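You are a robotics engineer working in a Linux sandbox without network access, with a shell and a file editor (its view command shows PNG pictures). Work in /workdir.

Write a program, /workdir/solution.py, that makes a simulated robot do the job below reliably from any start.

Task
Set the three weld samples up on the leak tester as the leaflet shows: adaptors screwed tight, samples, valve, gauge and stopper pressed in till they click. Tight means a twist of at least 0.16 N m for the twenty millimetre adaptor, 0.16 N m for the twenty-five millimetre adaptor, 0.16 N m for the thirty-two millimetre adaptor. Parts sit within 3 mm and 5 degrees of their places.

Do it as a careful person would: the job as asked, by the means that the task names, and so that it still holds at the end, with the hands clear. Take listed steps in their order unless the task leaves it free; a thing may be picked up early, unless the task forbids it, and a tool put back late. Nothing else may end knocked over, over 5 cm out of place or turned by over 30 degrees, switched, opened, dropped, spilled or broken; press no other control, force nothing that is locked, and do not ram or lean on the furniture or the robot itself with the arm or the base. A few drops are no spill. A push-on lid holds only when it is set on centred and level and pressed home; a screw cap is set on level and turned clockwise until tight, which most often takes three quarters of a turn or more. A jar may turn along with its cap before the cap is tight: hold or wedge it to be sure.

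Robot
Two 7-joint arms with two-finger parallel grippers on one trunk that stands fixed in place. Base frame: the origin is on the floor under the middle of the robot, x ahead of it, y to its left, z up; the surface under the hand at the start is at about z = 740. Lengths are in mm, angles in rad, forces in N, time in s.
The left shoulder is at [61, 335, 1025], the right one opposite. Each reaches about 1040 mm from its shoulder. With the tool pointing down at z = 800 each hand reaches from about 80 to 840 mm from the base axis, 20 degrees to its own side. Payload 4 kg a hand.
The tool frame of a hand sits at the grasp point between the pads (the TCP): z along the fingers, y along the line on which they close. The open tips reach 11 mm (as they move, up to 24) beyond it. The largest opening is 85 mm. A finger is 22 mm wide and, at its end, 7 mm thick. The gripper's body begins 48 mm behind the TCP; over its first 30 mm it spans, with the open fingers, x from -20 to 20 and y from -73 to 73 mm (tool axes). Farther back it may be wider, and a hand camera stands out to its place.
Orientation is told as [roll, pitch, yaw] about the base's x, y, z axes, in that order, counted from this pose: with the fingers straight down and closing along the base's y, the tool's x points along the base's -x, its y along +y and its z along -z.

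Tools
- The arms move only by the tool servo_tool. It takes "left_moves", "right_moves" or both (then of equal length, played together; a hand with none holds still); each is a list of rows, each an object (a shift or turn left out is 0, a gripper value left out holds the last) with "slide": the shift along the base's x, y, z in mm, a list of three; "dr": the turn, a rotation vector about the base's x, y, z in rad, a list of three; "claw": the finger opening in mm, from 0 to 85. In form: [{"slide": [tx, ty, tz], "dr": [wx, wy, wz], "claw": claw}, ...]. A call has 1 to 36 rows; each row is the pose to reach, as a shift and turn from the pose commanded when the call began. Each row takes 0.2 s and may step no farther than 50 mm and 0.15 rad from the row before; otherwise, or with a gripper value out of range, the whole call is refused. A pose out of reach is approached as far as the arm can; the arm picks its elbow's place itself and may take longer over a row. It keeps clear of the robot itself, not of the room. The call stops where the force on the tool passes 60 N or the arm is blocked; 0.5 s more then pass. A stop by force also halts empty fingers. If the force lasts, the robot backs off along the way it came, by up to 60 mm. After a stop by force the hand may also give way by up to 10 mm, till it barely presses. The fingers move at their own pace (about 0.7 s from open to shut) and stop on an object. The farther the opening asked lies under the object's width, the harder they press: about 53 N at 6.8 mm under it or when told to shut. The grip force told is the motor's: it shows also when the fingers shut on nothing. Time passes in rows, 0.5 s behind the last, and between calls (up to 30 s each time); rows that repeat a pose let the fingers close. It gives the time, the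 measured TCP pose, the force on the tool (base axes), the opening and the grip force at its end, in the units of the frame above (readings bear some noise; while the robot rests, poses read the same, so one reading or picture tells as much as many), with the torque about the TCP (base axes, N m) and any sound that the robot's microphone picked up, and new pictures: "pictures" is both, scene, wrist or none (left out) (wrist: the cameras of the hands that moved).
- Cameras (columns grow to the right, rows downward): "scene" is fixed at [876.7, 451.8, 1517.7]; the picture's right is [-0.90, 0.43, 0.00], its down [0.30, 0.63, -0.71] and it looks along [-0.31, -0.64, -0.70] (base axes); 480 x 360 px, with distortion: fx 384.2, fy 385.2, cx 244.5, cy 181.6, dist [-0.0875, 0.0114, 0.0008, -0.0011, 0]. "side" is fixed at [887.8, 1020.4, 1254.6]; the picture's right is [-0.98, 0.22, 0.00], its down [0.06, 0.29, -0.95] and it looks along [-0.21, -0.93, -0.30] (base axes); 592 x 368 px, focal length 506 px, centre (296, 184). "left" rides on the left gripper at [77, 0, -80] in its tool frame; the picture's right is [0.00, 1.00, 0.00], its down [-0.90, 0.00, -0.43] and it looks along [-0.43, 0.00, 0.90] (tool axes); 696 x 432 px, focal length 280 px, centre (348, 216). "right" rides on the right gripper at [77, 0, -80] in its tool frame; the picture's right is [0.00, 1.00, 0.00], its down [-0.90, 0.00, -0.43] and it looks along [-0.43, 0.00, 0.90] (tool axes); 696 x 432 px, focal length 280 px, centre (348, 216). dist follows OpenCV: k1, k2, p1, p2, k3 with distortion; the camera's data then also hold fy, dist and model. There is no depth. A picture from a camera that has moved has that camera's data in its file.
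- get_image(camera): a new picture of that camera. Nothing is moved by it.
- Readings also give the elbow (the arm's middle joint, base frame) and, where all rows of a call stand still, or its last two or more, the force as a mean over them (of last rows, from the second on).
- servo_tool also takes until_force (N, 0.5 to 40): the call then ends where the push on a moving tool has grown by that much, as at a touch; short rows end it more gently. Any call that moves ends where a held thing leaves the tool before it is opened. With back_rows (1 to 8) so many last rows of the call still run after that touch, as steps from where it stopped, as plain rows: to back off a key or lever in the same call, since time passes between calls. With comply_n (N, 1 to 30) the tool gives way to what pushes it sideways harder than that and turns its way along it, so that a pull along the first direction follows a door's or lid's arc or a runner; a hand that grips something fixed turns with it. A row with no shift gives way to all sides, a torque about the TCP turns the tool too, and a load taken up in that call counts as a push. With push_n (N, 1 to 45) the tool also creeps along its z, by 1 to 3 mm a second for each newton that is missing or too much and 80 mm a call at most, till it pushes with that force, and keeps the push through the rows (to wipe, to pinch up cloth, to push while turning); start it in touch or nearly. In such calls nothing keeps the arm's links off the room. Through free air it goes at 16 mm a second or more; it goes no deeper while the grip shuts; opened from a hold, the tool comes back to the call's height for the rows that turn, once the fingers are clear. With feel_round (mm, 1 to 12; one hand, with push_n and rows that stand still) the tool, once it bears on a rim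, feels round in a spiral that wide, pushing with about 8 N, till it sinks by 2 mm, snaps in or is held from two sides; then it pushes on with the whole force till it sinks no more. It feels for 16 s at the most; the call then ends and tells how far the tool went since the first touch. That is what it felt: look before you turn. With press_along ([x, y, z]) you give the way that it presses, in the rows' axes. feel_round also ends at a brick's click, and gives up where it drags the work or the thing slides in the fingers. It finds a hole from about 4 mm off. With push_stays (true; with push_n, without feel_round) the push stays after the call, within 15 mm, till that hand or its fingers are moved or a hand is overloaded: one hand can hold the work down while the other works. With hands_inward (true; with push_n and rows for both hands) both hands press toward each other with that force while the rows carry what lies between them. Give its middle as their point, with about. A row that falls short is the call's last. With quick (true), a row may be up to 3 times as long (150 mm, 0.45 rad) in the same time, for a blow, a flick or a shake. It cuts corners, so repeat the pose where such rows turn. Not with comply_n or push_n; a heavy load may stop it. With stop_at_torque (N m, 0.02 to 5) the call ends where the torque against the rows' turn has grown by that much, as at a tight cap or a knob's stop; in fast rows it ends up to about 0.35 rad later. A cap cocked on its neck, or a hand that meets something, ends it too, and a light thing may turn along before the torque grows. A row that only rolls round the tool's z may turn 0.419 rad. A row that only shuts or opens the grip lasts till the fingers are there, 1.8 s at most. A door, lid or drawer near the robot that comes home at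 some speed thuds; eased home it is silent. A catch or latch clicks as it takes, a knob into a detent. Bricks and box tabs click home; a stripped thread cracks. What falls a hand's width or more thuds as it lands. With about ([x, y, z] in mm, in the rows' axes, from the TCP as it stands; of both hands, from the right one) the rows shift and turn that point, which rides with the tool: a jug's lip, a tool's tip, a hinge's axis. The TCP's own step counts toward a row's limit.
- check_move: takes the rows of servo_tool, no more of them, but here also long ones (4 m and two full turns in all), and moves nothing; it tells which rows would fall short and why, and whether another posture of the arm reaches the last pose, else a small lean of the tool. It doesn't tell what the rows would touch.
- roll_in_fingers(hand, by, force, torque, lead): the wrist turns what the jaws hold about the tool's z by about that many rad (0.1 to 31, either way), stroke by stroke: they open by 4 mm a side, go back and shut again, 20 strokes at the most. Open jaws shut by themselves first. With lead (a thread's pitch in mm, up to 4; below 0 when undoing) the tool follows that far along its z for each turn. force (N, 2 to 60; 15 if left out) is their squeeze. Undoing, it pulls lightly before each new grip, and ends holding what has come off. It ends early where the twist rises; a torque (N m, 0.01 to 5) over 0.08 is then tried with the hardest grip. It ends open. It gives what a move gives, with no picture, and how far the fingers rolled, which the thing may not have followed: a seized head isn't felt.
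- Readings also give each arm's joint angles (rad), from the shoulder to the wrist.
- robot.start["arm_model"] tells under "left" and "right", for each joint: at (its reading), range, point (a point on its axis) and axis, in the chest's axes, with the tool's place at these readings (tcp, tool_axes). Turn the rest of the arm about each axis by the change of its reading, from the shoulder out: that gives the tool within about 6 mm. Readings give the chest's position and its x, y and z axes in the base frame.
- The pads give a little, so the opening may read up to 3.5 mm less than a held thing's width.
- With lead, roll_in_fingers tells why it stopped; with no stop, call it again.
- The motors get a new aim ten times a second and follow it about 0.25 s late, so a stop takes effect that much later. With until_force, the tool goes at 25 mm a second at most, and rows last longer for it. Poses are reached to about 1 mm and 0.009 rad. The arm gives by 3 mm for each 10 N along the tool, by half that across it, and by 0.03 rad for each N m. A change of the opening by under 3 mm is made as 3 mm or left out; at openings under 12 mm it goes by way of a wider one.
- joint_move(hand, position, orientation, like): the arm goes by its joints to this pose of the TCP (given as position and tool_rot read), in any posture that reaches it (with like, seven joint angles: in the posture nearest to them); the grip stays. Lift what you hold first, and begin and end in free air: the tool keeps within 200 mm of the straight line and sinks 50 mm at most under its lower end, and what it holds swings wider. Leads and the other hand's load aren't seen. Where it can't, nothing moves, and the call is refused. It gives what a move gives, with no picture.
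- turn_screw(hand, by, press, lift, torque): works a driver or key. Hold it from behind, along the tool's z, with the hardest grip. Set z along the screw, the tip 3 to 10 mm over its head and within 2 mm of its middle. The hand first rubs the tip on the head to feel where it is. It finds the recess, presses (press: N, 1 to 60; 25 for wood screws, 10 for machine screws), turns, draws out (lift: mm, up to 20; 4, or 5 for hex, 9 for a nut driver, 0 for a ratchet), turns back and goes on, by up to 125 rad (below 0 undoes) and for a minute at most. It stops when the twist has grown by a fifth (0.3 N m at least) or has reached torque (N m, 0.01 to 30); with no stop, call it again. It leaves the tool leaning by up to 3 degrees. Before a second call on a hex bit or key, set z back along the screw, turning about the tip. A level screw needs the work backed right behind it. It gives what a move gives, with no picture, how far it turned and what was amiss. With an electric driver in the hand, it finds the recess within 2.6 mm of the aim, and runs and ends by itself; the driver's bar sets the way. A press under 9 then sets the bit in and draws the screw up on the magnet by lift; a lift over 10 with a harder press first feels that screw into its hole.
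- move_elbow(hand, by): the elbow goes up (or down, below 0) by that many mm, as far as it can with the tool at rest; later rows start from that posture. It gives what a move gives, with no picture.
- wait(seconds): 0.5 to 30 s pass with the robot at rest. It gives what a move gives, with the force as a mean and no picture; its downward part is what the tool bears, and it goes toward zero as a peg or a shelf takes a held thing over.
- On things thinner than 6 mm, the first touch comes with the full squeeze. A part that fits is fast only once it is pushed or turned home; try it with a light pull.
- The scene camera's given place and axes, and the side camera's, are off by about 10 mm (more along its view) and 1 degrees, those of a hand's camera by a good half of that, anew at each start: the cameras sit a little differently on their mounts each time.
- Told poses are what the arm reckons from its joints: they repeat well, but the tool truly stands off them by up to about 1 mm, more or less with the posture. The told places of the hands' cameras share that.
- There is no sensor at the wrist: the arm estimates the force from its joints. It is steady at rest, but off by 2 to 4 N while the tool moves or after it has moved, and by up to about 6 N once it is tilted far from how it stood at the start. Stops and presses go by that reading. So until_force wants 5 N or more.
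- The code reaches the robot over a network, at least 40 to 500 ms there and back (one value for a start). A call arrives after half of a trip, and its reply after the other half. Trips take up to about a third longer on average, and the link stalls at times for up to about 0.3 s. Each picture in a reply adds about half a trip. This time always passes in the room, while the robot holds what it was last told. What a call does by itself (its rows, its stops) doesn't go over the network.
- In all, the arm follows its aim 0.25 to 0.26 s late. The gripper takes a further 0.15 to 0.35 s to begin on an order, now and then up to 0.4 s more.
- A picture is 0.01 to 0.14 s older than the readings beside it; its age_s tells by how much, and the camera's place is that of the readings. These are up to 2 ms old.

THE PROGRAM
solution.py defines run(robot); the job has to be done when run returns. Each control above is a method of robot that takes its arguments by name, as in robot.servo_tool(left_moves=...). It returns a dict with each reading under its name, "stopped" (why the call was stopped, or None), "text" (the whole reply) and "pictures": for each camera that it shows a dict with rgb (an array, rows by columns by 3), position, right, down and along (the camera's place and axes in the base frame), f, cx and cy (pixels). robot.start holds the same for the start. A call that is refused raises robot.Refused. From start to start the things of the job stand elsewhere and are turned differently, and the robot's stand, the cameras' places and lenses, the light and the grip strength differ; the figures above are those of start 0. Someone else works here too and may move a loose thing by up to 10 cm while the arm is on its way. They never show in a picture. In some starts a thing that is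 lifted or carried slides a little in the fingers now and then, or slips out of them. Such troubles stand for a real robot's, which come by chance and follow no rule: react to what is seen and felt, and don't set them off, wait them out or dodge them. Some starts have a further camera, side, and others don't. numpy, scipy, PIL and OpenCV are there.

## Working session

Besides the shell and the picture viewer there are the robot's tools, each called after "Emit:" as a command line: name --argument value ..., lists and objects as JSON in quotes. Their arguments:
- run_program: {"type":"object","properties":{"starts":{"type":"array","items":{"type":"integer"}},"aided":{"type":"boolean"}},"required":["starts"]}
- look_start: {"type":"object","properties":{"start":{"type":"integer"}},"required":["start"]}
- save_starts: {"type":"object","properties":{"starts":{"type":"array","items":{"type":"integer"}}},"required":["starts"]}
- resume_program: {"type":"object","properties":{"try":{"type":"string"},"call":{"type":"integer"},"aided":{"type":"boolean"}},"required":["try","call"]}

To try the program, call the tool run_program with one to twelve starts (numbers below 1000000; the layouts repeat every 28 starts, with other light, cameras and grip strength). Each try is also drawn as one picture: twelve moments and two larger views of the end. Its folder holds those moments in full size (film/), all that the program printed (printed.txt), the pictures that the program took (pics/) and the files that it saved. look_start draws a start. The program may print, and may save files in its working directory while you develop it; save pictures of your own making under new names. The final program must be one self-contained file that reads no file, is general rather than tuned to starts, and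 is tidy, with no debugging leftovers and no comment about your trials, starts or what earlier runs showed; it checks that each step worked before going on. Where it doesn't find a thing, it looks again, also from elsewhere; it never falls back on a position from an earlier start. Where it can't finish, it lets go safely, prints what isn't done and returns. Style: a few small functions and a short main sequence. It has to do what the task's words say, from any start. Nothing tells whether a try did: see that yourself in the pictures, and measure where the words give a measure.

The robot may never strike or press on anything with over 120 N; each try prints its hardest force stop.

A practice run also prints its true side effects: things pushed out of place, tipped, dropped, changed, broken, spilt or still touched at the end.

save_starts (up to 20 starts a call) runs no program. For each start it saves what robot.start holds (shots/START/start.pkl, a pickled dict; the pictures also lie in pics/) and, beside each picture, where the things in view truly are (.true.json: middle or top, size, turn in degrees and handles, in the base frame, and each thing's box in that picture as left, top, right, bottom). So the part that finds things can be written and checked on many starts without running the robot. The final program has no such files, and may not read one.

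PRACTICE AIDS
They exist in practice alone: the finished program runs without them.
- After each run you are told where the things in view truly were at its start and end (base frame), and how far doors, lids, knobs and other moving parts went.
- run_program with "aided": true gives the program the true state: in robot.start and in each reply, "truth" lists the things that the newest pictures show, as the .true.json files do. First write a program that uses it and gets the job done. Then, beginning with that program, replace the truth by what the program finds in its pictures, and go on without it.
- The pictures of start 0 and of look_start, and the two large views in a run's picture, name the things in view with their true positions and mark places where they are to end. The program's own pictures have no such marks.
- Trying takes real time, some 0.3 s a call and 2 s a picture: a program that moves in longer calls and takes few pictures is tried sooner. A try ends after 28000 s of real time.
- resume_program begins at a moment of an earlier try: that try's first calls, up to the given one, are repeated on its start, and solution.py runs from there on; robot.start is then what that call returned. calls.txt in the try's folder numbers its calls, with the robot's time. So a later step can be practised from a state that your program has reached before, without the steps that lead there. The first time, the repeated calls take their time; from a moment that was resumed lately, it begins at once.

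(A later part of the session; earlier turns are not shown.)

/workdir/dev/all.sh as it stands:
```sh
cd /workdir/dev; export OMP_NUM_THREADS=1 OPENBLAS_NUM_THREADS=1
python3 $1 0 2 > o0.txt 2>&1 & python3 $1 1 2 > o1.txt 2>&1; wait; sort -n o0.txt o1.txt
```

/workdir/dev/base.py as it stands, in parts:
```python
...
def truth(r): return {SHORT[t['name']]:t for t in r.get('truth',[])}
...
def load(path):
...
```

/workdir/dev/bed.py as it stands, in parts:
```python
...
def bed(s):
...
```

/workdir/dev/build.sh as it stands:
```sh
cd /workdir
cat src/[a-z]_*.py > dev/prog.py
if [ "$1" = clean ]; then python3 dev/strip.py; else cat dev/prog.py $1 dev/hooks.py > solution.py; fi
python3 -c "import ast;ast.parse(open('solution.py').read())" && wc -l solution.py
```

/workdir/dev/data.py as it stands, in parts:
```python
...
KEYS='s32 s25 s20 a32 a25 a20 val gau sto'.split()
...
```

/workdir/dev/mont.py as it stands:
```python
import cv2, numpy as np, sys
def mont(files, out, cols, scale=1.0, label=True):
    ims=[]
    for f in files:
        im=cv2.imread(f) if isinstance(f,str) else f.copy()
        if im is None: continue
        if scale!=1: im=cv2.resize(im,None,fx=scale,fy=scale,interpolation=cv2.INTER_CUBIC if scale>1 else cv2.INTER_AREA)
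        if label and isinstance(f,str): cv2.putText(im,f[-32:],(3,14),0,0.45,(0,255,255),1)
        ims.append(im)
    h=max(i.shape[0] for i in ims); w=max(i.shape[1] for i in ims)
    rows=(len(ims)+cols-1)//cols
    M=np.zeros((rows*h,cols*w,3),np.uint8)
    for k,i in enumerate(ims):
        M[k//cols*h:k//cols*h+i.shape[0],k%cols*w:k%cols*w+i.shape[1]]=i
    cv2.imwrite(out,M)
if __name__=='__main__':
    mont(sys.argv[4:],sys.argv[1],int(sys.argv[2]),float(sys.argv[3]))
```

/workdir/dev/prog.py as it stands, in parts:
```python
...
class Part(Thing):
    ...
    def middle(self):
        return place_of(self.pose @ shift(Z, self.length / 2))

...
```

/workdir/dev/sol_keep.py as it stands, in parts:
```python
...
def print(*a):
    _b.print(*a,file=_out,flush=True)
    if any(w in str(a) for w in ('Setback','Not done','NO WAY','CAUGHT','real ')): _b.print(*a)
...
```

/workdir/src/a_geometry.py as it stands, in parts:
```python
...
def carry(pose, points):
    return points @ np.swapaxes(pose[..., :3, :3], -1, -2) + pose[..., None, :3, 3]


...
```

```bash
cd /workdir; grep -H -E "left the tool|slipped" runs/0{2,3}*/printed.txt | sed -E 's/; the commanded.*//; s/runs\///; s/printed.txt//' | cut -c1-170 | tail -70
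```

```text
020_start1/:Setback at 1878 s: the right hand fell short: stopped in row 1 (right hand): the held thing left the tool
020_start11/:Setback at 762 s: the left hand fell short: stopped in row 1 (left hand): the held thing left the tool
020_start11/:Setback at 1247 s: the left hand fell short: stopped in row 1 (left hand): the held thing left the tool
020_start11/:Setback at 1337 s: the left hand fell short: stopped in row 1 (left hand): the held thing left the tool
020_start11/:Setback at 1437 s: the left hand fell short: stopped in row 1 (left hand): the held thing left the tool
020_start11/:Setback at 1522 s: the left hand fell short: stopped in row 1 (left hand): the held thing left the tool
020_start11/:Setback at 1718 s: the left hand fell short: stopped in row 1 (left hand): the held thing left the tool
020_start17/:Setback at 999 s: the left hand fell short: stopped in row 1 (left hand): the held thing left the tool
020_start17/:Setback at 1475 s: the left hand fell short: stopped in row 1 (left hand): the held thing left the tool
020_start19/:Setback at 840 s: the left hand fell short: stopped in row 1 (left hand): the held thing left the tool
020_start2/:Setback at 1098 s: the right hand fell short: stopped in row 1 (right hand): the held thing left the tool
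020_start4/:Setback at 958 s: the left hand fell short: stopped in row 7 (left hand): the held thing left the tool
020_start4/:Setback at 1139 s: the left hand fell short: stopped in row 1 (left hand): the held thing left the tool
020_start5/:Setback at 1102 s: the left hand fell short: stopped in row 1 (left hand): the held thing left the tool
020_start5/:Setback at 1317 s: the left hand fell short: stopped in row 1 (left hand): the held thing left the tool
020_start5/:Setback at 1414 s: the left hand fell short: stopped in row 1 (left hand): the held thing left the tool
020_start5/:Setback at 1723 s: the left hand fell short: stopped in row 1 (left hand): the held thing left the tool
020_start5/:Setback at 1918 s: the left hand fell short: stopped in row 1 (left hand): the held thing left the tool
020_start5/:Setback at 2022 s: the left hand fell short: stopped in row 1 (left hand): the held thing left the tool
020_start5/:Setback at 2218 s: the left hand fell short: stopped in row 1 (left hand): the held thing left the tool
022_start14/:Setback at 380 s: the left hand fell short: stopped in row 12 (left hand): the held thing left the tool
022_start14/:Setback at 942 s: the right hand fell short: stopped in row 4 (right hand): the held thing left the tool
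022_start24/:Setback at 500 s: the left hand fell short: stopped in row 5 (left hand): the held thing left the tool
022_start7/:Setback at 562 s: the right hand fell short: stopped in row 5 (right hand): the held thing left the tool
022_start7/:Setback at 1045 s: the right hand fell short: stopped in row 4 (right hand): the held thing left the tool
025_start31/:Setback at 678 s: the left hand fell short: stopped in row 4 (left hand): the held thing left the tool
025_start34/:Setback at 87 s: the right hand fell short: stopped in row 4 (right hand): the held thing left the tool
025_start36/:Setback at 280 s: the left hand fell short: stopped in row 5 (left hand): the held thing left the tool
025_start36/:Setback at 346 s: the left hand fell short: stopped in row 4 (left hand): the held thing left the tool
025_start36/:Setback at 859 s: the left hand fell short: stopped in row 4 (left hand): the held thing left the tool
026_start32/:Setback at 827 s: the left hand fell short: stopped in row 4 (left hand): the held thing left the tool
026_start35/:Setback at 1200 s: the left hand fell short: stopped in row 4 (left hand): the held thing left the tool
026_start47/:Setback at 1163 s: the left hand fell short: stopped in row 4 (left hand): the held thing left the tool
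026_start49/:Setback at 670 s: the left hand fell short: stopped in row 14 (left hand): the held thing left the tool
026_start84/:Setback at 80 s: the right hand fell short: stopped in row 4 (right hand): the held thing left the tool
030_start50/:Setback at 812 s: the right hand fell short: stopped in row 4 (right hand): the held thing left the tool
030_start55/:Setback at 533 s: the left hand fell short: stopped in row 5 (left hand): the held thing left the tool
031_start1007/:Setback at 567 s: the left hand fell short: stopped in row 5 (left hand): the held thing left the tool
031_start1011/:Setback at 724 s: the left hand fell short: stopped in row 7 (left hand): the held thing left the tool
031_start1013/:Setback at 274 s: the left hand fell short: stopped in row 4 (left hand): the held thing left the tool
031_start1013/:Setback at 341 s: the left hand fell short: stopped in row 10 (left hand): the held thing left the tool
031_start1013/:Setback at 1093 s: the left hand fell short: stopped in row 4 (left hand): the held thing left the tool
031_start1015/:Setback at 1032 s: the right hand fell short: stopped in row 5 (right hand): the held thing left the tool
031_start1015/:Setback at 1232 s: the left hand fell short: stopped in row 4 (left hand): the held thing left the tool
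031_start1019/:Setback at 72 s: the left hand fell short: stopped in row 4 (left hand): the held thing left the tool
```

```bash
cd /workdir/dev; cat data.py; cat > t54.py <<'E'
from data import *
import glob
for d in sorted(glob.glob('/workdir/runs/0[23]*')):
    if int(d.split('/')[-1][:3])<21: continue
    try: L=load(d+'/log.pkl')
    except Exception: continue
    for k,(n,kw,r) in enumerate(L):
        if r.get('stopped') and 'left the tool' in r['stopped']:
            h='left' if 'left_moves' in kw else 'right'
            p0=np.array(L[k-1][2][h+'_position']); p1=np.array(r[h+'_position'])
            before={}; after={}
            for _,_,q in L[:k]: before.update(truth(q))
            for _,_,q in L[k+3:k+32]: after.update(truth(q))
            if not before: print(d[-11:],'unaided'); continue
            key=min((x for x in before if x in KEYS),key=lambda x:norm(np.array(before[x]['centre'])-p0))
            a=after.get(key)
            print(d[-11:],key,'pick',p0.round(),'hand',(p1-p0).round(),'landed',None if a is None else (np.array(a['centre'])-before[key]['centre']).round(),None if a is None else (a['centre'][2],a.get('tilt')),r.get('heard'))
    del L
E
python3 t54.py
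cat > t55.py <<'E'
from bed import *
for s in range(28):
    cell=bed(s); out=[]
    for p in cell.parts:
        u,v,_=carry(inv(cell.tester.pose),p.middle[None])[0]
        e=min(u+225,385-abs(v))
        if e<70: out.append(f'{cell.key[p]}:{e:.0f}')
    print(s,*out)
E
python3 t55.py
```

```text
import sys,glob,pickle,time,types,os; sys.path.insert(0,'/workdir/dev')
import numpy as np, cv2
from base import load, truth, SHORT
from mont import mont
import prog as P
from prog import *
np.set_printoptions(precision=2,suppress=True,linewidth=170)
KEYS='s32 s25 s20 a32 a25 a20 val gau sto'.split()
class Fake:
    class Refused(Exception): pass
    def __init__(s,start): s.start=start; s.next=None
    def servo_tool(s,**k): return s.next
def open_cell(path,bench=None):
    """cell + all views of a logged run"""
    L=load(path+'/log.pkl'); robot=Fake(L[0][2])
    if bench is not None: old=P.guess_bench; P.guess_bench=lambda v:bench
    cell=Cell(robot)
    if bench is not None: P.guess_bench=old
    views=[]; T={}
    for k,(n,kw,r) in enumerate(L):
        if 'truth' in r: T={**truth(r),**T}
        if k:
            for arm in cell.arms:
                if arm.side in r.get('pictures',{}):
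                    robot.next=r; v=cell.photo(arm); v.k=k; v.truth=truth(r); v.tool=arm.pose; v.gap=arm.gap; views.append(v)
    cell.by=dict(zip(KEYS,cell.parts))
    return cell,views,T,L
def survey_path(s): return sorted(glob.glob(f'/workdir/runs/01[0-4]_start{s}'))[-1]
def draw(v,things,others=[],scale=1,img=None,found=0):
    im=cv2.resize(v.rgb[...,::-1].copy(),None,fx=scale,fy=scale,interpolation=cv2.INTER_CUBIC) if img is None else img
    for t in things:
        if t.pose is None: continue
        pts,n,f,m,w=find_edges(v,t,others+[s for o in things if o is not t for s in o.solids],found or 2)
        for p,q,mm in zip(v.project(carry(t.pose,pts)),f,m):
            x,y=np.round((p+.5)*scale-.5).astype(int); im[y,x]=(255,0,255)
            if scale>2: cv2.circle(im,(x,y),1,(255,0,255),-1)
            if found and mm>0.2:
                x,y=np.round((q+.5)*scale-.5).astype(int); cv2.circle(im,(x,y),1 if scale>2 else 0,(0,255,255),-1)
    return im
def crop(v,im,point,size,scale):
    p=(v.project(np.array(point,float))+.5)*scale-.5
    return cv2.getRectSubPix(im,(size*scale,size*scale),(float(round(p[0])),float(round(p[1]))))
PAL=np.array([[0,255,0],[255,60,0],[0,0,255],[255,255,255],[255,0,255],[0,200,255],[40,60,80]])
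def classes(v): return np.clip(np.tensordot(np.dstack(v.colours)/255,PAL,1),0,255).astype(np.uint8)
/022_start1 s25 pick [ 636. -114.  907.] hand [0. 8. 3.] landed [0. 0. 0.] (836.0, 0) None
/022_start1 val pick [703. -40. 948.] hand [ 1.  0. 32.] landed [0. 3. 1.] (894.0, 10) None
/022_start1 val pick [703. -39. 947.] hand [-2. -2. 18.] landed [2. 2. 0.] (894.0, 18) None
022_start11 s25 pick [634.  38. 908.] hand [-0.  2. 24.] landed [-2.  0. -1.] (836.0, 0) None
022_start11 s25 pick [633.  39. 908.] hand [ 0.  0. 12.] landed [0. 0. 0.] (836.0, 0) None
022_start11 s32 pick [574. -23. 902.] hand [-4. -2. 24.] landed [-1.  1. -1.] (833.0, 0) None
022_start11 s32 pick [571. -22. 902.] hand [-1. -3. 12.] landed [0. 0. 0.] (833.0, 0) None
022_start11 s20 pick [706. 102. 896.] hand [-3.  2.  9.] landed [0. 0. 0.] (830.0, 0) None
022_start11 val pick [711. 102. 947.] hand [0. 1. 9.] landed [-2.  2.  1.] (894.0, 4) None
022_start11 val pick [707. 103. 944.] hand [-2. -2.  5.] landed [-3.  2.  1.] (894.0, 4) None
022_start11 val pick [705. 101. 945.] hand [-1. -1.  7.] landed [-2.  0. -1.] (890.0, 4) None
022_start11 sto pick [570. -26. 930.] hand [-0.  2. 14.] landed [0. 0. 0.] (887.0, 0) None
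022_start14 a20 pick [264.  41. 770.] hand [101. 276. 100.] landed [158. 423.  39.] (795.0, 0) None
022_start14 s25 pick [420. 375. 908.] hand [-0.  0. 32.] landed [0. 0. 0.] (836.0, 0) None
022_start14 gau pick [356.  50. 770.] hand [  0.   0. 167.] landed [ 47. 334. 159.] (914.0, 0) None
022_start15 s20 pick [521.  64. 896.] hand [-1.  1. 27.] landed [0. 0. 0.] (830.0, 0) None
022_start15 val pick [520.  66. 942.] hand [ 0. -1. 28.] landed [-1.  0.  0.] (889.0, 0) None
022_start24 gau pick [587.  87. 774.] hand [-15.  10.  67.] landed [ 21. -27.   0.] (755.0, 96) None
022_start24 s32 pick [473. 291. 900.] hand [-3. -5. 34.] landed [0. 0. 0.] (833.0, 0) None
022_start24 val pick [471. 466. 942.] hand [-1.  0. 30.] landed [0. 0. 0.] (889.0, 0) None
/022_start4 s32 pick [ 625. -116.  903.] hand [-1.  2. 17.] landed [-1.  0.  0.] (833.0, 0) None
/022_start5 s25 pick [634.  38. 908.] hand [ 0.  1. 23.] landed [0. 1. 0.] (836.0, 0) None
/022_start5 s32 pick [572. -25. 903.] hand [-2.  1. 22.] landed [-1.  1. -1.] (833.0, 0) None
/022_start5 s32 pick [570. -25. 902.] hand [-0.  0. 13.] landed [0. 0. 0.] (833.0, 0) None
/022_start5 s20 pick [708. 100. 896.] hand [-3.  5. 22.] landed [0. 0. 0.] (830.0, 0) None
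/022_start7 s25 pick [585.   0. 772.] hand [ -0.   0. 168.] landed [100. -18.  81.] (837.0, 1) None
/022_start7 s32 pick [612. -61. 901.] hand [-3.  4. 22.] landed [0. 0. 0.] (833.0, 0) None
/022_start7 val pick [ 599. -170.  774.] hand [  0.  -1. 140.] landed [156. 234. 139.] (894.0, 1) None
/022_start7 sto pick [611. -58. 938.] hand [-1. -3.  6.] landed [-1.  0. -1.] (890.0, 11) None
025_start30 s20 pick [620.  67. 897.] hand [-5.  0. 12.] landed [ 0.  0. -1.] (830.0, 0) None
025_start31 s25 pick [523. 129. 775.] hand [ -0.   1. 136.] landed [ 104. -118.   82.] (838.0, 2) None
025_start31 s32 pick [570. -22. 901.] hand [-4. -2. 24.] landed [0. 0. 0.] (833.0, 0) None
025_start34 a25 pick [470.  27. 770.] hand [ 2.  0. 71.] landed [ 49. -52.  39.] (795.0, 0) None
025_start34 s25 pick [520. -24. 908.] hand [-3. -3. 19.] landed [0. 0. 0.] (836.0, 0) None
025_start34 s32 pick [ 520. -114.  902.] hand [-1. -1. 31.] landed [0. 0. 0.] (833.0, 0) None
025_start34 s20 pick [520.  65. 895.] hand [-3.  2. 22.] landed [0. 0. 0.] (830.0, 0) None
025_start36 a20 pick [402.  66. 770.] hand [ 13.   1. 100.] landed [25.  2.  0.] (756.0, 0) None
025_start36 a20 pick [423.  68. 770.] hand [ -0.   1. 100.] landed [274.  34.  38.] (794.0, 0) None
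025_start36 s25 pick [633.  38. 907.] hand [-2.  4. 21.] landed [0. 0. 0.] (836.0, 0) None
025_start36 s32 pick [570. -23. 901.] hand [-2.  2. 22.] landed [0. 0. 0.] (833.0, 0) None
025_start36 gau pick [ 330. -130.  770.] hand [  1.  -0. 158.] landed [286. 170. 159.] (914.0, 0) None
025_start36 sto pick [570. -26. 931.] hand [-2.  2. 21.] landed [0. 0. 0.] (887.0, 0) None
025_start37 s25 pick [420. 425. 908.] hand [-2. -2. 31.] landed [0. 0. 0.] (836.0, 0) None
025_start38 s25 pick [470.  25. 907.] hand [-1.  5. 28.] landed [0. 0. 0.] (836.0, 0) None
025_start44 s25 pick [519. 325. 907.] hand [-3.  3. 29.] landed [0. 0. 0.] (836.0, 0) None
025_start44 s32 pick [519. 236. 902.] hand [-2.  1. 23.] landed [0. 0. 0.] (833.0, 0) None
025_start45 s32 pick [418. 434. 901.] hand [-1.  1. 36.] landed [0. 0. 0.] (833.0, 0) None
025_start48 s32 pick [ 521. -114.  902.] hand [ 0. -2. 28.] landed [0. 0. 0.] (833.0, 0) None
025_start48 s20 pick [521.  66. 896.] hand [-3.  2. 27.] landed [0. 0. 0.] (830.0, 0) None
026_start32 s25 pick [683. 115. 771.] hand [ -0.   0. 150.] landed [-56. -95.  82.] (838.0, 4) None
026_start32 s25 pick [626. -25. 908.] hand [-5.  3. 12.] landed [0. 0. 0.] (836.0, 0) None
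026_start32 s20 pick [620.  66. 896.] hand [-4.  3. 15.] landed [0. 0. 0.] (830.0, 0) None
026_start32 val pick [619.  66. 942.] hand [-2.  0. 21.] landed [0. 0. 0.] (889.0, 0) None
026_start33 s25 pick [633.  38. 908.] hand [-3.  3. 21.] landed [0. 0. 0.] (836.0, 0) None
026_start33 sto pick [570. -26. 931.] hand [-1. -0. 28.] landed [0. 0. 0.] (887.0, 0) None
026_start35 s25 pick [676.  -3. 910.] hand [ 0.  0. 44.] landed [-1.  0. -2.] (836.0, 0) None
026_start35 s25 pick [673.  -7. 906.] hand [-3. 13. 10.] landed [ 0. -1.  0.] (836.0, 0) None
026_start35 s32 pick [610. -58. 902.] hand [-5.  4. 13.] landed [0. 0. 0.] (833.0, 0) None
026_start35 s20 pick [735.  61. 899.] hand [0. 2. 8.] landed [ 0.  0. -1.] (831.0, 0) None
026_start35 s20 pick [736.  58. 895.] hand [-3.  1.  3.] landed [-1. -2.  0.] (831.0, 0) None
026_start35 sto pick [499. -38. 991.] hand [23. -5. -1.] landed [105. -27. -70.] (884.0, 180) thud
026_start35 sto pick [612. -63. 929.] hand [ 1. -0.  0.] landed [1. 1. 1.] (884.0, 180) None
026_start35 sto pick [613. -63. 930.] hand [-0. -0. -0.] landed [0. 0. 0.] (884.0, 180) None
026_start35 sto pick [612. -62. 930.] hand [-0. -1. -0.] landed [ 0. -1.  0.] (884.0, 180) None
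026_start35 sto pick [609. -67. 929.] hand [-5.  2.  6.] landed [0. 1. 1.] (884.0, 180) None
026_start35 sto pick [608. -68. 929.] hand [0. 0. 0.] landed [0. 0. 0.] (884.0, 180) None
026_start35 sto pick [604. -69. 929.] hand [0. 0. 0.] landed [-1.  1.  1.] (884.0, 180) None
026_start35 sto pick [605. -69. 930.] hand [ 0. -0. 36.] landed [-1.  1.  0.] (884.0, 180) None
026_start35 sto pick [605. -69. 930.] hand [-0. -0. -0.] landed [ 1. -1.  0.] (884.0, 180) None
026_start35 sto pick [609. -68. 930.] hand [-6.  0.  6.] landed [0. 1. 1.] (884.0, 180) None
026_start35 sto pick [610. -67. 930.] hand [-0. -1. 37.] landed [0. 1. 0.] (884.0, 180) None
026_start35 sto pick [612. -60. 929.] hand [-1. -2.  9.] landed [0. 1. 1.] (884.0, 180) None
026_start35 sto pick [612. -60. 930.] hand [ 1. -2.  0.] landed [0. 0. 0.] (884.0, 180) None
026_start35 sto pick [612. -60. 930.] hand [ 1.  0. -0.] landed [ 0. -1.  0.] (884.0, 180) None
026_start35 sto pick [610. -58. 929.] hand [-6.  0.  6.] landed [0. 0. 1.] (884.0, 180) None
026_start35 sto pick [611. -57. 930.] hand [ 0. -0. 35.] landed [0. 0. 0.] (884.0, 180) None
026_start35 sto pick [612. -58. 930.] hand [-0.  0. 35.] landed [0. 0. 0.] (884.0, 180) None
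026_start35 sto pick [604. -60. 927.] hand [-6. -4. 12.] landed [1. 1. 1.] (884.0, 180) None
026_start35 sto pick [604. -62. 924.] hand [-7. -2. 11.] landed [1. 0. 1.] (884.0, 180) None
026_start35 sto pick [604. -61. 929.] hand [-3. -1.  1.] landed [ 0. -1. 22.] (906.0, 179) None
026_start35 sto pick [605. -65. 927.] hand [ 0. -2. 14.] landed [-1.  0.  1.] (884.0, 180) None
026_start35 sto pick [604. -62. 927.] hand [ -2. -11.   7.] landed [-1.  0.  1.] (884.0, 180) None
026_start35 sto pick [604. -62. 927.] hand [-9.  0.  5.] landed [0. 0. 1.] (884.0, 180) None
026_start35 sto pick [605. -64. 927.] hand [-3. -1. 14.] landed [0. 0. 1.] (884.0, 180) None
026_start35 sto pick [605. -62. 928.] hand [2. 1. 0.] landed [0. 0. 0.] (884.0, 180) None
026_start35 sto pick [604. -63. 929.] hand [-0.  1. 33.] landed [0. 0. 0.] (884.0, 180) None
026_start35 sto pick [605. -62. 929.] hand [ 1. -0. 35.] landed [-1.  0.  0.] (884.0, 179) None
026_start35 sto pick [604. -62. 928.] hand [-4. -2. 12.] landed [-1.  0.  1.] (884.0, 180) None
026_start35 sto pick [604. -62. 928.] hand [-3. -2. 11.] landed [-1. -1.  1.] (884.0, 180) None
026_start35 sto pick [604. -61. 928.] hand [-4. -4.  6.] landed [-11.  11.  17.] (900.0, 163) None
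026_start35 sto pick [609. -58. 930.] hand [-2. -1.  0.] landed [-1. -1.  1.] (884.0, 180) None
026_start35 sto pick [606. -64. 930.] hand [-4.  0. 11.] landed [0. 0. 1.] (884.0, 180) None
026_start35 sto pick [606. -65. 930.] hand [-6. -2.  7.] landed [-1.  0.  1.] (884.0, 180) None
026_start35 sto pick [604. -62. 928.] hand [-3.  2. 13.] landed [1. 0. 1.] (884.0, 180) None
026_start35 sto pick [604. -62. 928.] hand [-5. -1.  8.] landed [0. 0. 1.] (884.0, 180) None
026_start35 sto pick [604. -61. 928.] hand [2. 1. 0.] landed [ 1. -1.  0.] (884.0, 180) None
026_start35 sto pick [604. -62. 929.] hand [ 1.  0. 34.] landed [-1. -1.  0.] (884.0, 180) None
026_start35 sto pick [604. -62. 928.] hand [-3. -2. 10.] landed [0. 0. 1.] (884.0, 180) None
026_start35 sto pick [605. -62. 928.] hand [ 0. -1. -0.] landed [0. 0. 0.] (884.0, 180) None
026_start35 sto pick [604. -61. 928.] hand [-4.  2.  6.] landed [-1. -1.  1.] (884.0, 180) None
026_start35 sto pick [606. -62. 928.] hand [-4.  1. 12.] landed [0. 0. 1.] (884.0, 180) None
026_start35 sto pick [605. -62. 928.] hand [-10.  -6.   6.] landed [0. 0. 1.] (884.0, 180) None
026_start35 sto pick [604. -59. 928.] hand [ 0. -0. 35.] landed [0. 0. 0.] (884.0, 180) None
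026_start39 s25 pick [630.  35. 907.] hand [-0.  4. 23.] landed [0. 0. 0.] (836.0, 0) None
026_start39 s32 pick [569. -24. 901.] hand [-2.  1. 28.] landed [0. 0. 0.] (833.0, 0) None
026_start40 s32 pick [ 614. -134.  903.] hand [2. 1. 2.] landed [ 1.  1. -1.] (833.0, 0) None
026_start40 s32 pick [ 609. -146.  897.] hand [-0.  0. 37.] landed [-1.  2. -2.] (833.0, 0) None
026_start42 s25 pick [420. 375. 908.] hand [-2. -3. 31.] landed [0. 0. 0.] (836.0, 0) None
026_start42 s32 pick [419. 284. 901.] hand [-1. -2. 26.] landed [0. 0. 0.] (833.0, 0) None
026_start43 s25 pick [520. -23. 908.] hand [-3.  2. 14.] landed [0. 0. 0.] (836.0, 0) None
026_start43 s32 pick [ 520. -113.  901.] hand [-2.  0. 22.] landed [0. 0. 0.] (833.0, 0) None
026_start47 s32 pick [571. 336. 902.] hand [-3. -1. 24.] landed [0. 0. 0.] (833.0, 0) None
026_start47 gau pick [491. 260. 769.] hand [  0.  -1. 156.] landed [ 61. 168. 159.] (914.0, 0) None
026_start47 val pick [571. 517. 944.] hand [-1. -1. 34.] landed [-1.  0.  0.] (890.0, 1) None
026_start49 s32 pick [369. 590. 780.] hand [  8. -46. 209.] landed [  74. -210.   76.] (835.0, 1) thud
026_start84 a25 pick [ 419. -173.  770.] hand [13. -0. 71.] landed [214.  -1.  40.] (796.0, 0) None
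028_start35 sto pick [612. -65. 929.] hand [-2.  4.  7.] landed [  34.  160. -123.] (760.0, 0) None
30_start112 s25 pick [ 632. -173.  908.] hand [-5. -2. 16.] landed [0. 0. 0.] (836.0, 0) None
30_start112 s32 pick [ 568. -237.  901.] hand [-4.  0. 30.] landed [0. 0. 0.] (833.0, 0) None
30_start112 s20 pick [ 702. -107.  897.] hand [-8. -1.  9.] landed [ 0. -1.  0.] (830.0, 0) None
30_start112 val pick [ 702. -106.  944.] hand [-5. -0. 17.] landed [-1. -1.  0.] (889.0, 0) None
30_start140 s25 pick [ 632. -174.  908.] hand [-4.  1. 17.] landed [0. 0. 0.] (836.0, 0) None
30_start140 s32 pick [ 568. -236.  902.] hand [-4. -3. 22.] landed [0. 0. 0.] (833.0, 0) None
030_start50 gau pick [ 430. -125.  771.] hand [  0.   0. 156.] landed [183. -28. 159.] (914.0, 0) None
030_start51 s32 pick [569. -26. 899.] hand [-5.  1. 24.] landed [0. 0. 0.] (833.0, 0) None
030_start52 s32 pick [471. 285. 902.] hand [-3. -1. 32.] landed [0. 0. 0.] (833.0, 0) None
030_start53 s32 pick [605.  12. 902.] hand [-2.  0. 24.] landed [0. 0. 0.] (833.0, 0) None
030_start53 val pick [738. 137. 944.] hand [-5.  1.  8.] landed [0. 1. 0.] (889.0, 0) None
030_start54 s25 pick [632.  39. 908.] hand [-2.  5. 14.] landed [0. 0. 0.] (836.0, 0) None
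030_start54 s32 pick [569. -24. 902.] hand [-4.  3. 18.] landed [0. 0. 0.] (833.0, 0) None
030_start55 s25 pick [338. 708. 771.] hand [ -0.  -0. 168.] landed [ 142. -368.   82.] (837.0, 2) None
030_start55 s32 pick [470. 286. 902.] hand [-3.  0. 26.] landed [0. 0. 0.] (833.0, 0) None
030_start55 s20 pick [470. 465. 896.] hand [-6.  2. 21.] landed [0. 0. 0.] (830.0, 0) None
030_start55 val pick [469. 465. 942.] hand [-2.  0. 26.] landed [0. 0. 0.] (889.0, 0) None
030_start58 s25 pick [628. -22. 907.] hand [-10.  -3.  14.] landed [-1.  2. -1.] (836.0, 0) None
030_start59 s25 pick [632.  39. 908.] hand [-3.  5. 20.] landed [0. 0. 0.] (836.0, 0) None
030_start60 val pick [619.  66. 942.] hand [-0. -1. 27.] landed [0. 0. 1.] (890.0, 1) None
030_start73 s32 pick [420. 434. 902.] hand [-2.  0. 27.] landed [0. 0. 0.] (833.0, 0) None
0 s25:44 sto:62
1 s25:43 a25:48 a20:62 sto:42
2 s32:32 s20:62 a25:60 a20:38
3 s25:70
4 sto:56
5 a20:66
6 s32:70 val:49
7 s32:57 a20:47 gau:55 sto:62
8 a32:40 a20:43 val:56 gau:63
9 s32:64 a32:52 val:46 sto:47
10 s32:40 s20:37 val:69
11 s25:48 a32:59
12 s20:69 val:65
13 a25:52 a20:56 sto:60
14 a25:53 a20:52 val:43 gau:52
15 a25:52 val:52
16 s25:39 s20:56 val:56 sto:61
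17 s25:53 a25:58 sto:58
18 s32:52 a32:45
19 sto:64
20 s25:42 a20:52 sto:51
21 s20:58 a32:58
22 s32:61 a32:59 val:67
23 a25:61 a20:35
24 s25:52 a25:54 a20:70 sto:68
25 val:55
26 s32:65 gau:70 sto:66
27 s25:16
```

```bash
cd /workdir/dev; sed -i 's/for _,_,q in L\[k+3:k+32\]: after.update(truth(q))/for _,_,q in L[k+3:k+32][::-1]: after.update(truth(q))/; s/            if not before:/            if (p1-p0)[2]<55: continue\n            if not before:/' t54.py; python3 t54.py
```

```text
022_start14 a20 pick [264.  41. 770.] hand [101. 276. 100.] landed [ 31. 208.   0.] (756.0, 0) None
022_start14 gau pick [356.  50. 770.] hand [  0.   0. 167.] landed [-24.  12.   0.] (755.0, 96) None
022_start24 gau pick [587.  87. 774.] hand [-15.  10.  67.] landed [ 21. -27.   0.] (755.0, 96) None
/022_start7 s25 pick [585.   0. 772.] hand [ -0.   0. 168.] landed [-7.  9.  0.] (756.0, 86) None
/022_start7 val pick [ 599. -170.  774.] hand [  0.  -1. 140.] landed [27. -2.  0.] (755.0, 89) None
025_start31 s25 pick [523. 129. 775.] hand [ -0.   1. 136.] landed [-12.   0.   0.] (756.0, 86) None
025_start34 a25 pick [470.  27. 770.] hand [ 2.  0. 71.] landed [1. 2. 0.] (756.0, 0) None
025_start36 a20 pick [402.  66. 770.] hand [ 13.   1. 100.] landed [20.  3.  0.] (756.0, 0) None
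025_start36 a20 pick [423.  68. 770.] hand [ -0.   1. 100.] landed [ 5. -1.  0.] (756.0, 0) None
025_start36 gau pick [ 330. -130.  770.] hand [  1.  -0. 158.] landed [-17.  -4.   0.] (755.0, 96) None
026_start32 s25 pick [683. 115. 771.] hand [ -0.   0. 150.] landed [27. 18.  0.] (756.0, 86) None
026_start47 gau pick [491. 260. 769.] hand [  0.  -1. 156.] landed [-19.  -1.   0.] (755.0, 96) None
026_start49 s32 pick [369. 590. 780.] hand [  8. -46. 209.] landed [-80.  33.   1.] (760.0, 85) thud
026_start84 a25 pick [ 419. -173.  770.] hand [13. -0. 71.] landed [8. 3. 0.] (756.0, 0) None
030_start50 gau pick [ 430. -125.  771.] hand [  0.   0. 156.] landed [-25.  12.   0.] (755.0, 96) None
030_start55 s25 pick [338. 708. 771.] hand [ -0.  -0. 168.] landed [  5. -28.  33.] (788.0, 0) None
```

```bash
cd /workdir/runs; for d in 025* 026* 030*; do f=$d/printed.txt; [ -f $d/dev.txt ] && f=$d/dev.txt; echo -n "$d: "; grep -E "_part gauge|swivelled" $f | awk '{ if ($1=="swivelled") printf "SW(%s) ",$2; else printf "%s-%s%s ",substr($2,1,5),substr($4,1,1),$5}'; echo; done; cat ../dev/hooks.py; cat ../dev/resume_lib.py; cat ../dev/x.py
```

```text
025_start28: 
025_start30: fit_p-l50 fit_p-l50 SW(-3.7) press-l0 
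025_start31: clear-l34 fit_p-l50 press-l0 
025_start34: fit_p-l50 fit_p-l20 SW(-1.0) press-l0 
025_start36: fit_p-l50 fit_p-l50 fit_p-l50 SW(-2.4) press-l0 
025_start37: clear-l34 fit_p-l50 fit_p-l20 SW(1.3) press-l0 
025_start38: fit_p-r50 fit_p-r20 SW(-5.2) press-r0 
025_start41: clear-l34 fit_p-l50 fit_p-l20 SW(-1.3) press-l0 
025_start44: clear-l34 fit_p-l50 fit_p-l20 SW(1.6) press-l0 
025_start45: clear-r34 fit_p-l50 press-l0 
025_start46: fit_p-l50 fit_p-r50 press-r0 
025_start48: clear-l34 fit_p-r50 fit_p-r20 SW(1.3) press-r0 
026_start29: clear-r50 fit_p-r50 fit_p-r20 SW(-5.2) press-r0 
026_start32: drag_-r0 clear-r50 fit_p-l50 fit_p-l20 SW(-1.3) press-l0 
026_start33: drag_-l0 clear-l50 fit_p-l50 fit_p-l20 press-l0 
026_start35: fit_p-l50 fit_p-r50 press-r0 
026_start39: fit_p-l50 fit_p-l20 SW(1.6) press-l0 
026_start40: drag_-r0 clear-r34 fit_p-r50 fit_p-r50 fit_p-r20 SW(0.8) press-r0 
026_start42: fit_p-r50 fit_p-l20 SW(1.0) 
026_start43: fit_p-r50 fit_p-r20 SW(-5.0) press-r0 
026_start47: drag_-l0 fit_p-l50 fit_p-l50 fit_p-l20 SW(-2.4) press-l0 
026_start49: clear-l34 fit_p-l50 fit_p-l20 SW(1.0) press-l0 
026_start56: 
026_start84: 
030_start112: clear-r50 fit_p-r50 fit_p-r20 SW(-5.5) press-r0 
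030_start140: clear-r50 fit_p-r50 fit_p-r20 SW(0.8) press-r0 
030_start50: clear-r34 fit_p-r50 fit_p-r50 fit_p-r20 SW(1.0) press-r0 
030_start51: fit_p-r50 fit_p-l50 SW(2.9) press-l0 
030_start52: clear-l34 fit_p-l50 fit_p-l20 SW(-1.8) press-l0 
030_start53: fit_p-l50 fit_p-l50 SW(-2.6) press-l0 
030_start54: fit_p-r50 fit_p-r20 SW(1.0) press-r0 
030_start55: clear-l34 fit_p-l50 fit_p-l20 SW(1.6) press-l0 
030_start58: fit_p-r50 fit_p-r20 SW(-5.0) press-r0 
030_start59: clear-l34 fit_p-l50 press-l0 
030_start60: drag_-r0 clear-r50 fit_p-l50 fit_p-l20 SW(-1.3) press-l0 
030_start73: clear-r34 fit_p-l50 fit_p-l20 SW(1.0) press-l0 


import pickle as _pk, time as _tm
class _Log:
    def __init__(s,robot):
        s._r=robot; s.start=robot.start; s.Refused=robot.Refused; s._f=open('log.pkl','wb')
        s._put('start',{},robot.start)
    def _put(s,name,kw,r):
        r=dict(r)
        if 'pictures' in r:
            r['pictures']={k:{**{a:b for a,b in c.items() if a!='rgb'},'png':cv2.imencode('.png',np.asarray(c['rgb'])[...,::-1])[1]} for k,c in r['pictures'].items()}
        _pk.dump((name,kw,r),s._f); s._f.flush()
    def __getattr__(s,name):
        f=getattr(s._r,name)
        def call(**kw):
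            r=f(**kw); s._put(name,kw,r); return r
        return call
import builtins as _b
_out=open('dev.txt','w')
def print(*a):
    _b.print(*a,file=_out,flush=True)
    if any(w in str(a) for w in ('Setback','Not done','NO WAY','CAUGHT','real ')): _b.print(*a)
_run=run
def run(robot):
    np.set_printoptions(precision=2,suppress=True,linewidth=170)
    t=_tm.time(); c=_tm.process_time()
    try: _run(_Log(robot))
    finally: print('real %.0f cpu %.0f'%(_tm.time()-t,_tm.process_time()-c), _tm.strftime('%H:%M:%S'))

import pickle
KEYS='s32 s25 s20 a32 a25 a20 val gau sto'.split()
NAMES=dict(zip(KEYS,['thirty-two millimetre weld sample','twenty-five millimetre weld sample','twenty millimetre weld sample','thirty-two millimetre adaptor','twenty-five millimetre adaptor','twenty millimetre adaptor','bleed valve','pressure gauge','blanking stopper']))
def resumed(robot,runs):
    global guess_bench, View
    for run in runs:
        f=open(f'/workdir/runs/{run}/log.pkl','rb'); L=[]
        while True:
            try: L.append(pickle.load(f))
            except EOFError: break
        now=[r for n,kw,r in L if norm(np.subtract(r['left_position']+r['right_position'],robot.start['left_position']+robot.start['right_position']))<1 and abs(r['t']-robot.start['t'])<30]
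        if now: break
    f=open(f'/workdir/runs/{run}/kept.pkl','rb'); K=[]
    while True:
        try: K.append(pickle.load(f))
        except EOFError: break
    k=[k for k in K if k[1]<=now[0]['t']][-1]
    live=robot.start; robot.start=dict(L[0][2],pictures={k:None for k in('scene','left','right')})
    old=guess_bench,View; guess_bench=lambda v:k[5]; View=lambda *a:None
    cell=Cell(robot); guess_bench,View=old
    cell.link.reading=live; cell.leaflet.pose=k[6]
    for p,q in zip(cell.parts,k[7]): p.pose=q
    cell.arm=[a for a in cell.arms if a.side==k[2]][0]; cell.arm.mount.pose=k[8]; cell.parked=cell.other(cell.arm)
    for a in cell.arms: a.calibrated=True
    cell.by=dict(zip(KEYS,cell.parts))
    for p in cell.parts: p.done=bool(p.in_mouth)
    global show
    old_show=show
    def show(tag,arm,goal=None):
        t=[t for t in cell.link.reading.get('truth',[]) if t['name']==NAMES[cell.watch]]
        old_show(tag+(' <%s tilt %s>'%(t[0]['centre'],t[0].get('tilt')) if t else ''),arm,goal)
    return cell

import pickle
KEYS='s32 s25 s20 a32 a25 a20 val gau sto'.split()
NAMES=dict(zip(KEYS,['thirty-two millimetre weld sample','twenty-five millimetre weld sample','twenty millimetre weld sample','thirty-two millimetre adaptor','twenty-five millimetre adaptor','twenty millimetre adaptor','bleed valve','pressure gauge','blanking stopper']))
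def resumed(robot,runs):
    global guess_bench, View
    for run in runs:
        f=open(f'/workdir/runs/{run}/log.pkl','rb'); L=[]
        while True:
            try: L.append(pickle.load(f))
            except EOFError: break
        now=[r for n,kw,r in L if norm(np.subtract(r['left_position']+r['right_position'],robot.start['left_position']+robot.start['right_position']))<1 and abs(r['t']-robot.start['t'])<30]
        if now: break
    f=open(f'/workdir/runs/{run}/kept.pkl','rb'); K=[]
    while True:
        try: K.append(pickle.load(f))
        except EOFError: break
    k=[k for k in K if k[1]<=now[0]['t']][-1]
    live=robot.start; robot.start=dict(L[0][2],pictures={k:None for k in('scene','left','right')})
    old=guess_bench,View; guess_bench=lambda v:k[5]; View=lambda *a:None
    cell=Cell(robot); guess_bench,View=old
    cell.link.reading=live; cell.leaflet.pose=k[6]
    for p,q in zip(cell.parts,k[7]): p.pose=q
    cell.arm=[a for a in cell.arms if a.side==k[2]][0]; cell.arm.mount.pose=k[8]; cell.parked=cell.other(cell.arm)
    for a in cell.arms: a.calibrated=True
    cell.by=dict(zip(KEYS,cell.parts))
    for p in cell.parts: p.done=bool(p.in_mouth)
    cell.by['a20'].pose=cell.by['a20'].seat; cell.by['a20'].done=True
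    global show
    old_show=show
    def show(tag,arm,goal=None):
        t=[t for t in cell.link.reading.get('truth',[]) if t['name']==NAMES[cell.watch]]
        old_show(tag+(' <%s tilt %s>'%(t[0]['centre'],t[0].get('tilt')) if t else ''),arm,goal)
    return cell

def run(robot):
    cell = resumed(robot, ['026_start35', '026_start56', '026_start84'])
    cell.watch = 'a32'
    global screw
    screw = lambda *a: None
    for _ in range(4):
        try:
            if not work_round(cell) or (cell.watch == 'a32' and cell.by['a32'].done):
                return
        except Setback as setback:
            print(f"Setback at {cell.link.reading['t']:.0f} s: {setback}")
            with suppress(Setback):
                let_go(cell)
    print("Not done")
```

```bash
cd /workdir/dev; sh build.sh >/dev/null; sh all.sh t18.py | cut -c1-330; cp clean_1.py ../solution.py
```

```text
 0 a25R0:0.2(0,0) a20R0:0.3(0,0) DRAG-a32R:6.0(52,52)[-51 -21] | CLR-a32L0:3.1(50,50) a32L0:0.6(16,16) | CLR-gauR0:2.3(9,9) ; | s25L0:1.0(11,75) | Pr0 s32R0:0.7(35,50) Pr0 s20R0:3.1(18,75) Pr9 gauR0:1.8(36,60) Pr0 | valL1:2.0(29,60) | Pr9 stoR1:1.1(16,16) Pr0 7s
 1 a25R0:0.1(0,0) a32R0:0.1(0,0) a20R0:0.7(16,16) DRAG-gauR:2.2(0,0)[35  0] CLR-gauR0:3.1(21,21) CLR-valR0:3.3(15,15) ; | s25L0:1.0(26,60) Pl17 | s32R0:1.2(10,75) Pr0 s20R0:1.1(25,60) Pr9 gauR0:1.8(21,75) Pr0 valR1:2.3(14,75) Pr17 stoR1:0.8(0,0) Pr0 7s
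 2 a25R0:0.3(8,8) a32R0:0.7(16,16) a20R0:0.3(0,0) DRAG-valR:2.1(9,9)[14 23] | CLR-valL0:2.8(15,15) ; s25L0:1.4(11,75) Pl9 s32L0:1.2(18,75) Pl17 s20L0:1.5(5,90) Pl0 | | gauL0:2.9(6,90) Pl9 valL1:2.1(14,75) Pl0 | stoR1:1.3(16,16) Pr0 8s
 3 a25L0:0.8(16,16) a32L0:0.1(0,0) a20L0:0.1(0,0) DRAG-s32L:0.8(9,9)[-39  19] DRAG-s20L:2.1(26,26)[-27   4] CLR-gauL2:2.7(24,24) ; s25L0:1.5(11,75) Pl0 s32L0:1.1(25,60) Pl0 s20L0:2.4(18,75) Pl9 gauL0:2.4(36,60) Pl9 | valR1:2.5(14,75) | Pl9 stoL1:0.8(0,0) Pl0 8s
 4 a25R0:0.5(0,0) a32R0:0.5(16,16) a20R0:0.3(8,8) DRAG-s25R:1.2(17,17)[16 22] DRAG-gauR:1.7(0,0)[50  0] CLR-gauR0:2.1(9,9) DRAG-valR:0.8(0,0)[-2 30] ; | s25L0:1.1(26,60) Pl9 s32L0:1.2(35,50) Pl17 s20L0:2.5(18,75) Pl0 | gauR0:2.0(36,60) Pr9 valR1:2.6(15,90) Pr9 stoR1:0.8(0,0) Pr0 7s
 5 a25L0:0.1(0,0) a32L0:0.1(0,0) a20L0:0.2(0,0) DRAG-s32L:4.0(52,52)[-30  21] DRAG-s32L:3.1(52,52)[-33  14] DRAG-gauL:1.7(9,9)[-25  25] CLR-gauL0:3.1(24,24) CLR-valL0:2.4(14,14) ; s25L0:1.4(4,90) Pl0 s32L0:2.2(38,50) Pl0 s20L0:1.4(5,90) Pl9 | gauR0:1.9(36,60) Pr17 | valL1:1.7(29,60) Pl9 stoL1:1.1(16,16) Pl0 8s
 6 a25R0:0.3(0,0) a32R0:0.3(8,8) a20R0:0.1(0,0) ; s25R0:2.9(18,75) Pr0 s32R0:1.7(38,50) Pr0 | s20L0:3.0(16,90) Pl0 gauL0:3.8(21,75) gauL1:0.3(0,0) Pl0 valL1:2.1(1,90) Pl0 stoL1:1.1(0,0) Pl0 5s
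 7 a25R0:0.5(16,16) a32R0:0.1(0,0) a20R0:0.9(16,16) | CLR-s20L0:4.3(38,38) ; s25L0:1.6(4,90) Pl9 s32L0:1.2(18,75) Pl9 s20L0:1.1(25,60) Pl17 | gauR0:1.8(21,75) Pr17 valR1:2.8(1,90) | Pl17 stoL1:1.1(8,8) Pl9 7s
 8 a25L0:0.1(0,0) a32L0:0.1(0,0) a20L0:0.1(0,0) CLR-s32L0:1.7(10,10) ; s25L0:1.1(11,75) Pl0 s32L0:0.7(45,40) Pl0 s20L0:2.3(5,90) Pl9 gauL0:4.1(6,90) gauL1:0.4(16,16) Pl9 valL1:2.1(1,90) Pl9 stoL1:1.1(16,16) Pl0 6s
 9 a25L0:0.5(0,0) a32L0:0.3(0,0) a20L0:0.6(16,16) CLR-gauL2:2.4(21,21) CLR-valL0:4.7(31,31) ; s25L0:1.1(26,60) Pl0 s32L0:0.7(45,40) Pl0 s20L0:0.2(16,16) Pl0 gauL0:3.8(21,75) gauL1:0.3(0,0) Pl0 valL1:1.7(29,60) Pl0 stoL1:2.2(16,16) Pl0 5s
10 a25L0:0.2(0,0) a32L0:0.3(8,8) a20L0:0.1(0,0) ; s25L0:1.0(26,60) Pl0 s32L0:1.3(35,50) Pl0 s20L0:1.3(25,60) Pl0 | gauR0:3.6(36,60) gauR1:0.3(0,0) Pr0 | valL1:1.8(14,75) Pl0 stoL1:1.5(16,16) Pl0 5s
11 a32L0:0.1(0,0) a20L0:0.2(0,0) CLR-a25L0:3.1(60,60) a25L0:0.1(0,0) DRAG-s32L:1.9(17,17)[35  9] CLR-s32L1:3.3(25,25) DRAG-s20L:1.1(17,17)[40 -2] ; s25L0:0.9(46,40) Pl0 s32L0:0.7(45,40) Pl0 s20L0:2.2(16,90) Pl9 gauL0:3.0(36,60) Pl9 valL1:2.1(1,90) Pl9 stoL1:1.1(16,16) Pl0 7s
12 a25R0:0.3(0,0) a32R0:0.1(0,0) a20R0:0.5(16,16) ; s25R0:0.9(46,40) Pr9 | s32L0:0.7(45,40) Pl17 s20L0:1.6(5,90) Pl17 valL1:2.5(29,60) Pl17 | gauR0:3.3(36,60) Pr9 stoR1:1.1(8,8) Pr0 4s
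13 a25L0:0.1(0,0) a32L0:0.1(0,0) a20L0:0.3(8,8) CLR-gauL2:3.3(10,9) ; s25L0:1.5(18,75) Pl0 s32L0:1.2(25,60) Pl0 s20L0:2.2(18,75) Pl0 gauL0:3.8(6,90) Pl0 valL1:2.3(14,75) Pl0 | stoR1:0.8(0,0) Pr0 5s
14 a25L0:0.3(0,0) a32L0:0.4(8,8) a20L0:0.3(8,8) ; s25L0:1.9(46,40) Pl0 s32L0:1.5(18,75) Pl0 s20L0:2.6(18,75) Pl0 gauL0:5.1(6,90) gauL1:0.3(0,0) Pl9 stoL1:1.4(16,16) Pl0 CLR-valL0:3.7(46,46) valL1:3.0(15,90) Pl0 6s
15 a25R0:0.1(0,0) a32R0:0.3(8,8) a20R0:0.1(0,0) | CLR-s25L1:3.3(16,16) ; s25L0:0.9(36,50) Pl0 s32L0:2.2(38,50) Pl0 s20L0:1.6(10,75) Pl0 | gauR0:4.6(21,75) gauR1:0.3(0,0) Pr0 | valL1:2.2(1,90) Pl0 stoL1:1.1(16,16) Pl0 8s
16 a25L0:0.2(0,0) a32L0:0.3(0,0) a20L0:0.2(0,0) CLR-gauL2:2.6(9,9) ; s25L0:1.7(18,75) Pl0 s32L0:1.7(25,60) Pl0 s20L0:1.1(10,75) Pl0 gauL0:3.7(36,60) gauL1:0.3(0,0) Pl0 valL1:1.8(39,50) Pl0 stoL1:0.8(0,0) Pl0 5s
17 a25L0:0.1(0,0) a32L0:0.8(16,16) a20L0:0.3(8,8) DRAG-s32L:1.0(0,0)[-5 60] | CLR-gauR2:5.4(24,24) | CLR-valL1:2.7(29,29) ; s25L0:2.5(16,90) Pl0 s32L0:1.8(25,60) Pl0 s20L0:1.2(14,75) Pl0 gauL0:3.4(36,60) gauL1:0.3(0,0) Pl0 valL1:1.7(29,60) Pl0 stoL1:0.8(0,0) Pl0 13s
18 a25L0:1.1(16,16) a32L0:0.1(0,0) a20L0:0.4(8,8) CLR-valL0:2.7(20,20) ; s25L0:2.1(16,90) Pl9 s32L0:0.8(25,60) Pl9 s20L0:2.9(18,75) Pl17 | gauR0:1.8(21,75) Pr17 valR1:2.3(14,75) | Pl17 | stoR1:1.6(16,16) Pr0 4s
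19 a25L0:0.3(0,0) a32L0:0.2(0,0) a20L0:0.1(0,0) DRAG-s20L:0.9(0,0)[45 -3] DRAG-gauL:1.3(0,0)[-32  32] CLR-gauL0:1.6(9,9) CLR-valL0:2.2(1,1) ; s25L0:1.9(16,90) Pl0 s32L0:1.2(10,75) Pl0 s20L0:1.1(7,75) Pl0 gauL0:3.4(36,60) gauL1:0.3(0,0) Pl0 valL1:1.7(29,60) Pl0 stoL1:0.8(0,0) Pl0 8s
20 a25R0:0.3(0,0) a32R0:0.1(0,0) a20R0:0.7(16,16) | CLR-gauL2:3.7(24,24) ; | s25R0:2.0(26,60) Pr0 s32R0:1.1(18,75) Pr0 | s20L0:1.2(25,60) Pl0 gauL0:3.9(36,60) gauL1:0.3(0,0) Pl0 | valR1:2.1(49,40) Pr0 stoR1:1.1(16,16) Pr0 7s
21 a25L0:0.6(16,16) a32L0:0.3(0,0) a20L0:0.5(16,16) CLR-gauL2:2.8(21,21) CLR-valL0:2.4(1,1) ; s25L0:2.2(18,75) Pl0 s32L0:1.7(25,60) Pl0 s20L0:3.3(16,90) Pl0 gauL0:3.5(36,60) gauL1:0.3(0,0) Pl0 valL1:1.7(29,60) Pl0 stoL1:1.8(16,16) Pl0 5s
22 a25R0:0.1(0,0) a32R0:0.1(0,0) a20R0:0.2(0,0) | CLR-s32L0:1.3(20,20) | CLR-gauR2:2.8(9,9) CLR-valR0:2.0(14,14) ; | s25L0:1.5(4,90) | Pr0 s32R0:1.0(10,75) Pr0 s20R0:2.0(35,50) Pr9 gauR0:1.8(36,60) Pr0 valR1:2.1(1,90) Pr9 stoR1:1.1(16,16) Pr0 9s
23 a25L0:0.4(8,8) a32L0:0.3(8,8) a20L0:0.1(0,0) DRAG-valL:0.9(0,0)[  2 -36] ; s25L0:1.7(16,90) Pl0 s32L0:2.2(18,75) Pl0 s20L0:1.1(25,60) Pl9 | gauR0:3.1(6,90) Pr17 | valL1:2.1(14,75) Pl9 stoL1:0.8(0,0) Pl0 5s
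24 a25L0:0.1(0,0) a32L0:0.5(16,16) a20L0:0.9(16,16) CLR-s20L1:3.9(35,35) CLR-gauL2:2.5(21,21) DRAG-valL:1.7(9,9)[ 35 -10] ; s25L0:1.0(26,60) Pl0 s32L0:1.9(25,60) Pl0 s20L0:1.5(45,40) Pl0 gauL0:3.5(21,75) gauL1:0.3(0,0) Pl0 valL1:3.0(15,90) Pl0 stoL1:0.8(0,0) Pl0 6s
25 a25L0:0.1(0,0) a32L0:0.9(16,16) a20L0:0.3(8,8) CLR-s32L0:2.1(20,20) ; s25L0:2.2(18,75) Pl0 s32L0:0.8(25,60) Pl0 s20L0:1.1(10,75) Pl9 gauL0:3.7(6,90) gauL1:0.3(8,8) Pl9 valL1:2.0(14,75) Pl9 | stoR1:1.5(8,8) Pr0 5s
26 a25L0:0.1(0,0) a32L0:0.1(0,0) a20L0:0.2(0,0) DRAG-s32L:2.0(34,34)[-33 -12] CLR-s32L0:3.0(29,29) CLR-valL0:1.7(1,1) ; s25L0:1.0(11,75) Pl0 s32L0:0.7(35,50) Pl0 s20L0:1.5(5,90) Pl9 | gauR0:2.1(21,75) Pr17 | valL1:1.7(29,60) Pl9 stoL1:0.9(0,0) Pl0 8s
27 a32L0:0.2(0,0) a20L0:0.6(16,16) DRAG-a25L:0.6(9,9)[ 8 18] a25L0:0.4(0,0) CLR-gauL2:2.6(6,6) ; s25L0:1.0(36,50) Pl0 s32L0:2.3(5,90) Pl0 s20L0:1.9(5,90) Pl0 gauL0:3.5(36,60) gauL1:0.3(0,0) Pl0 valL1:3.0(15,90) Pl0 stoL1:1.4(0,0) Pl0 6s
```

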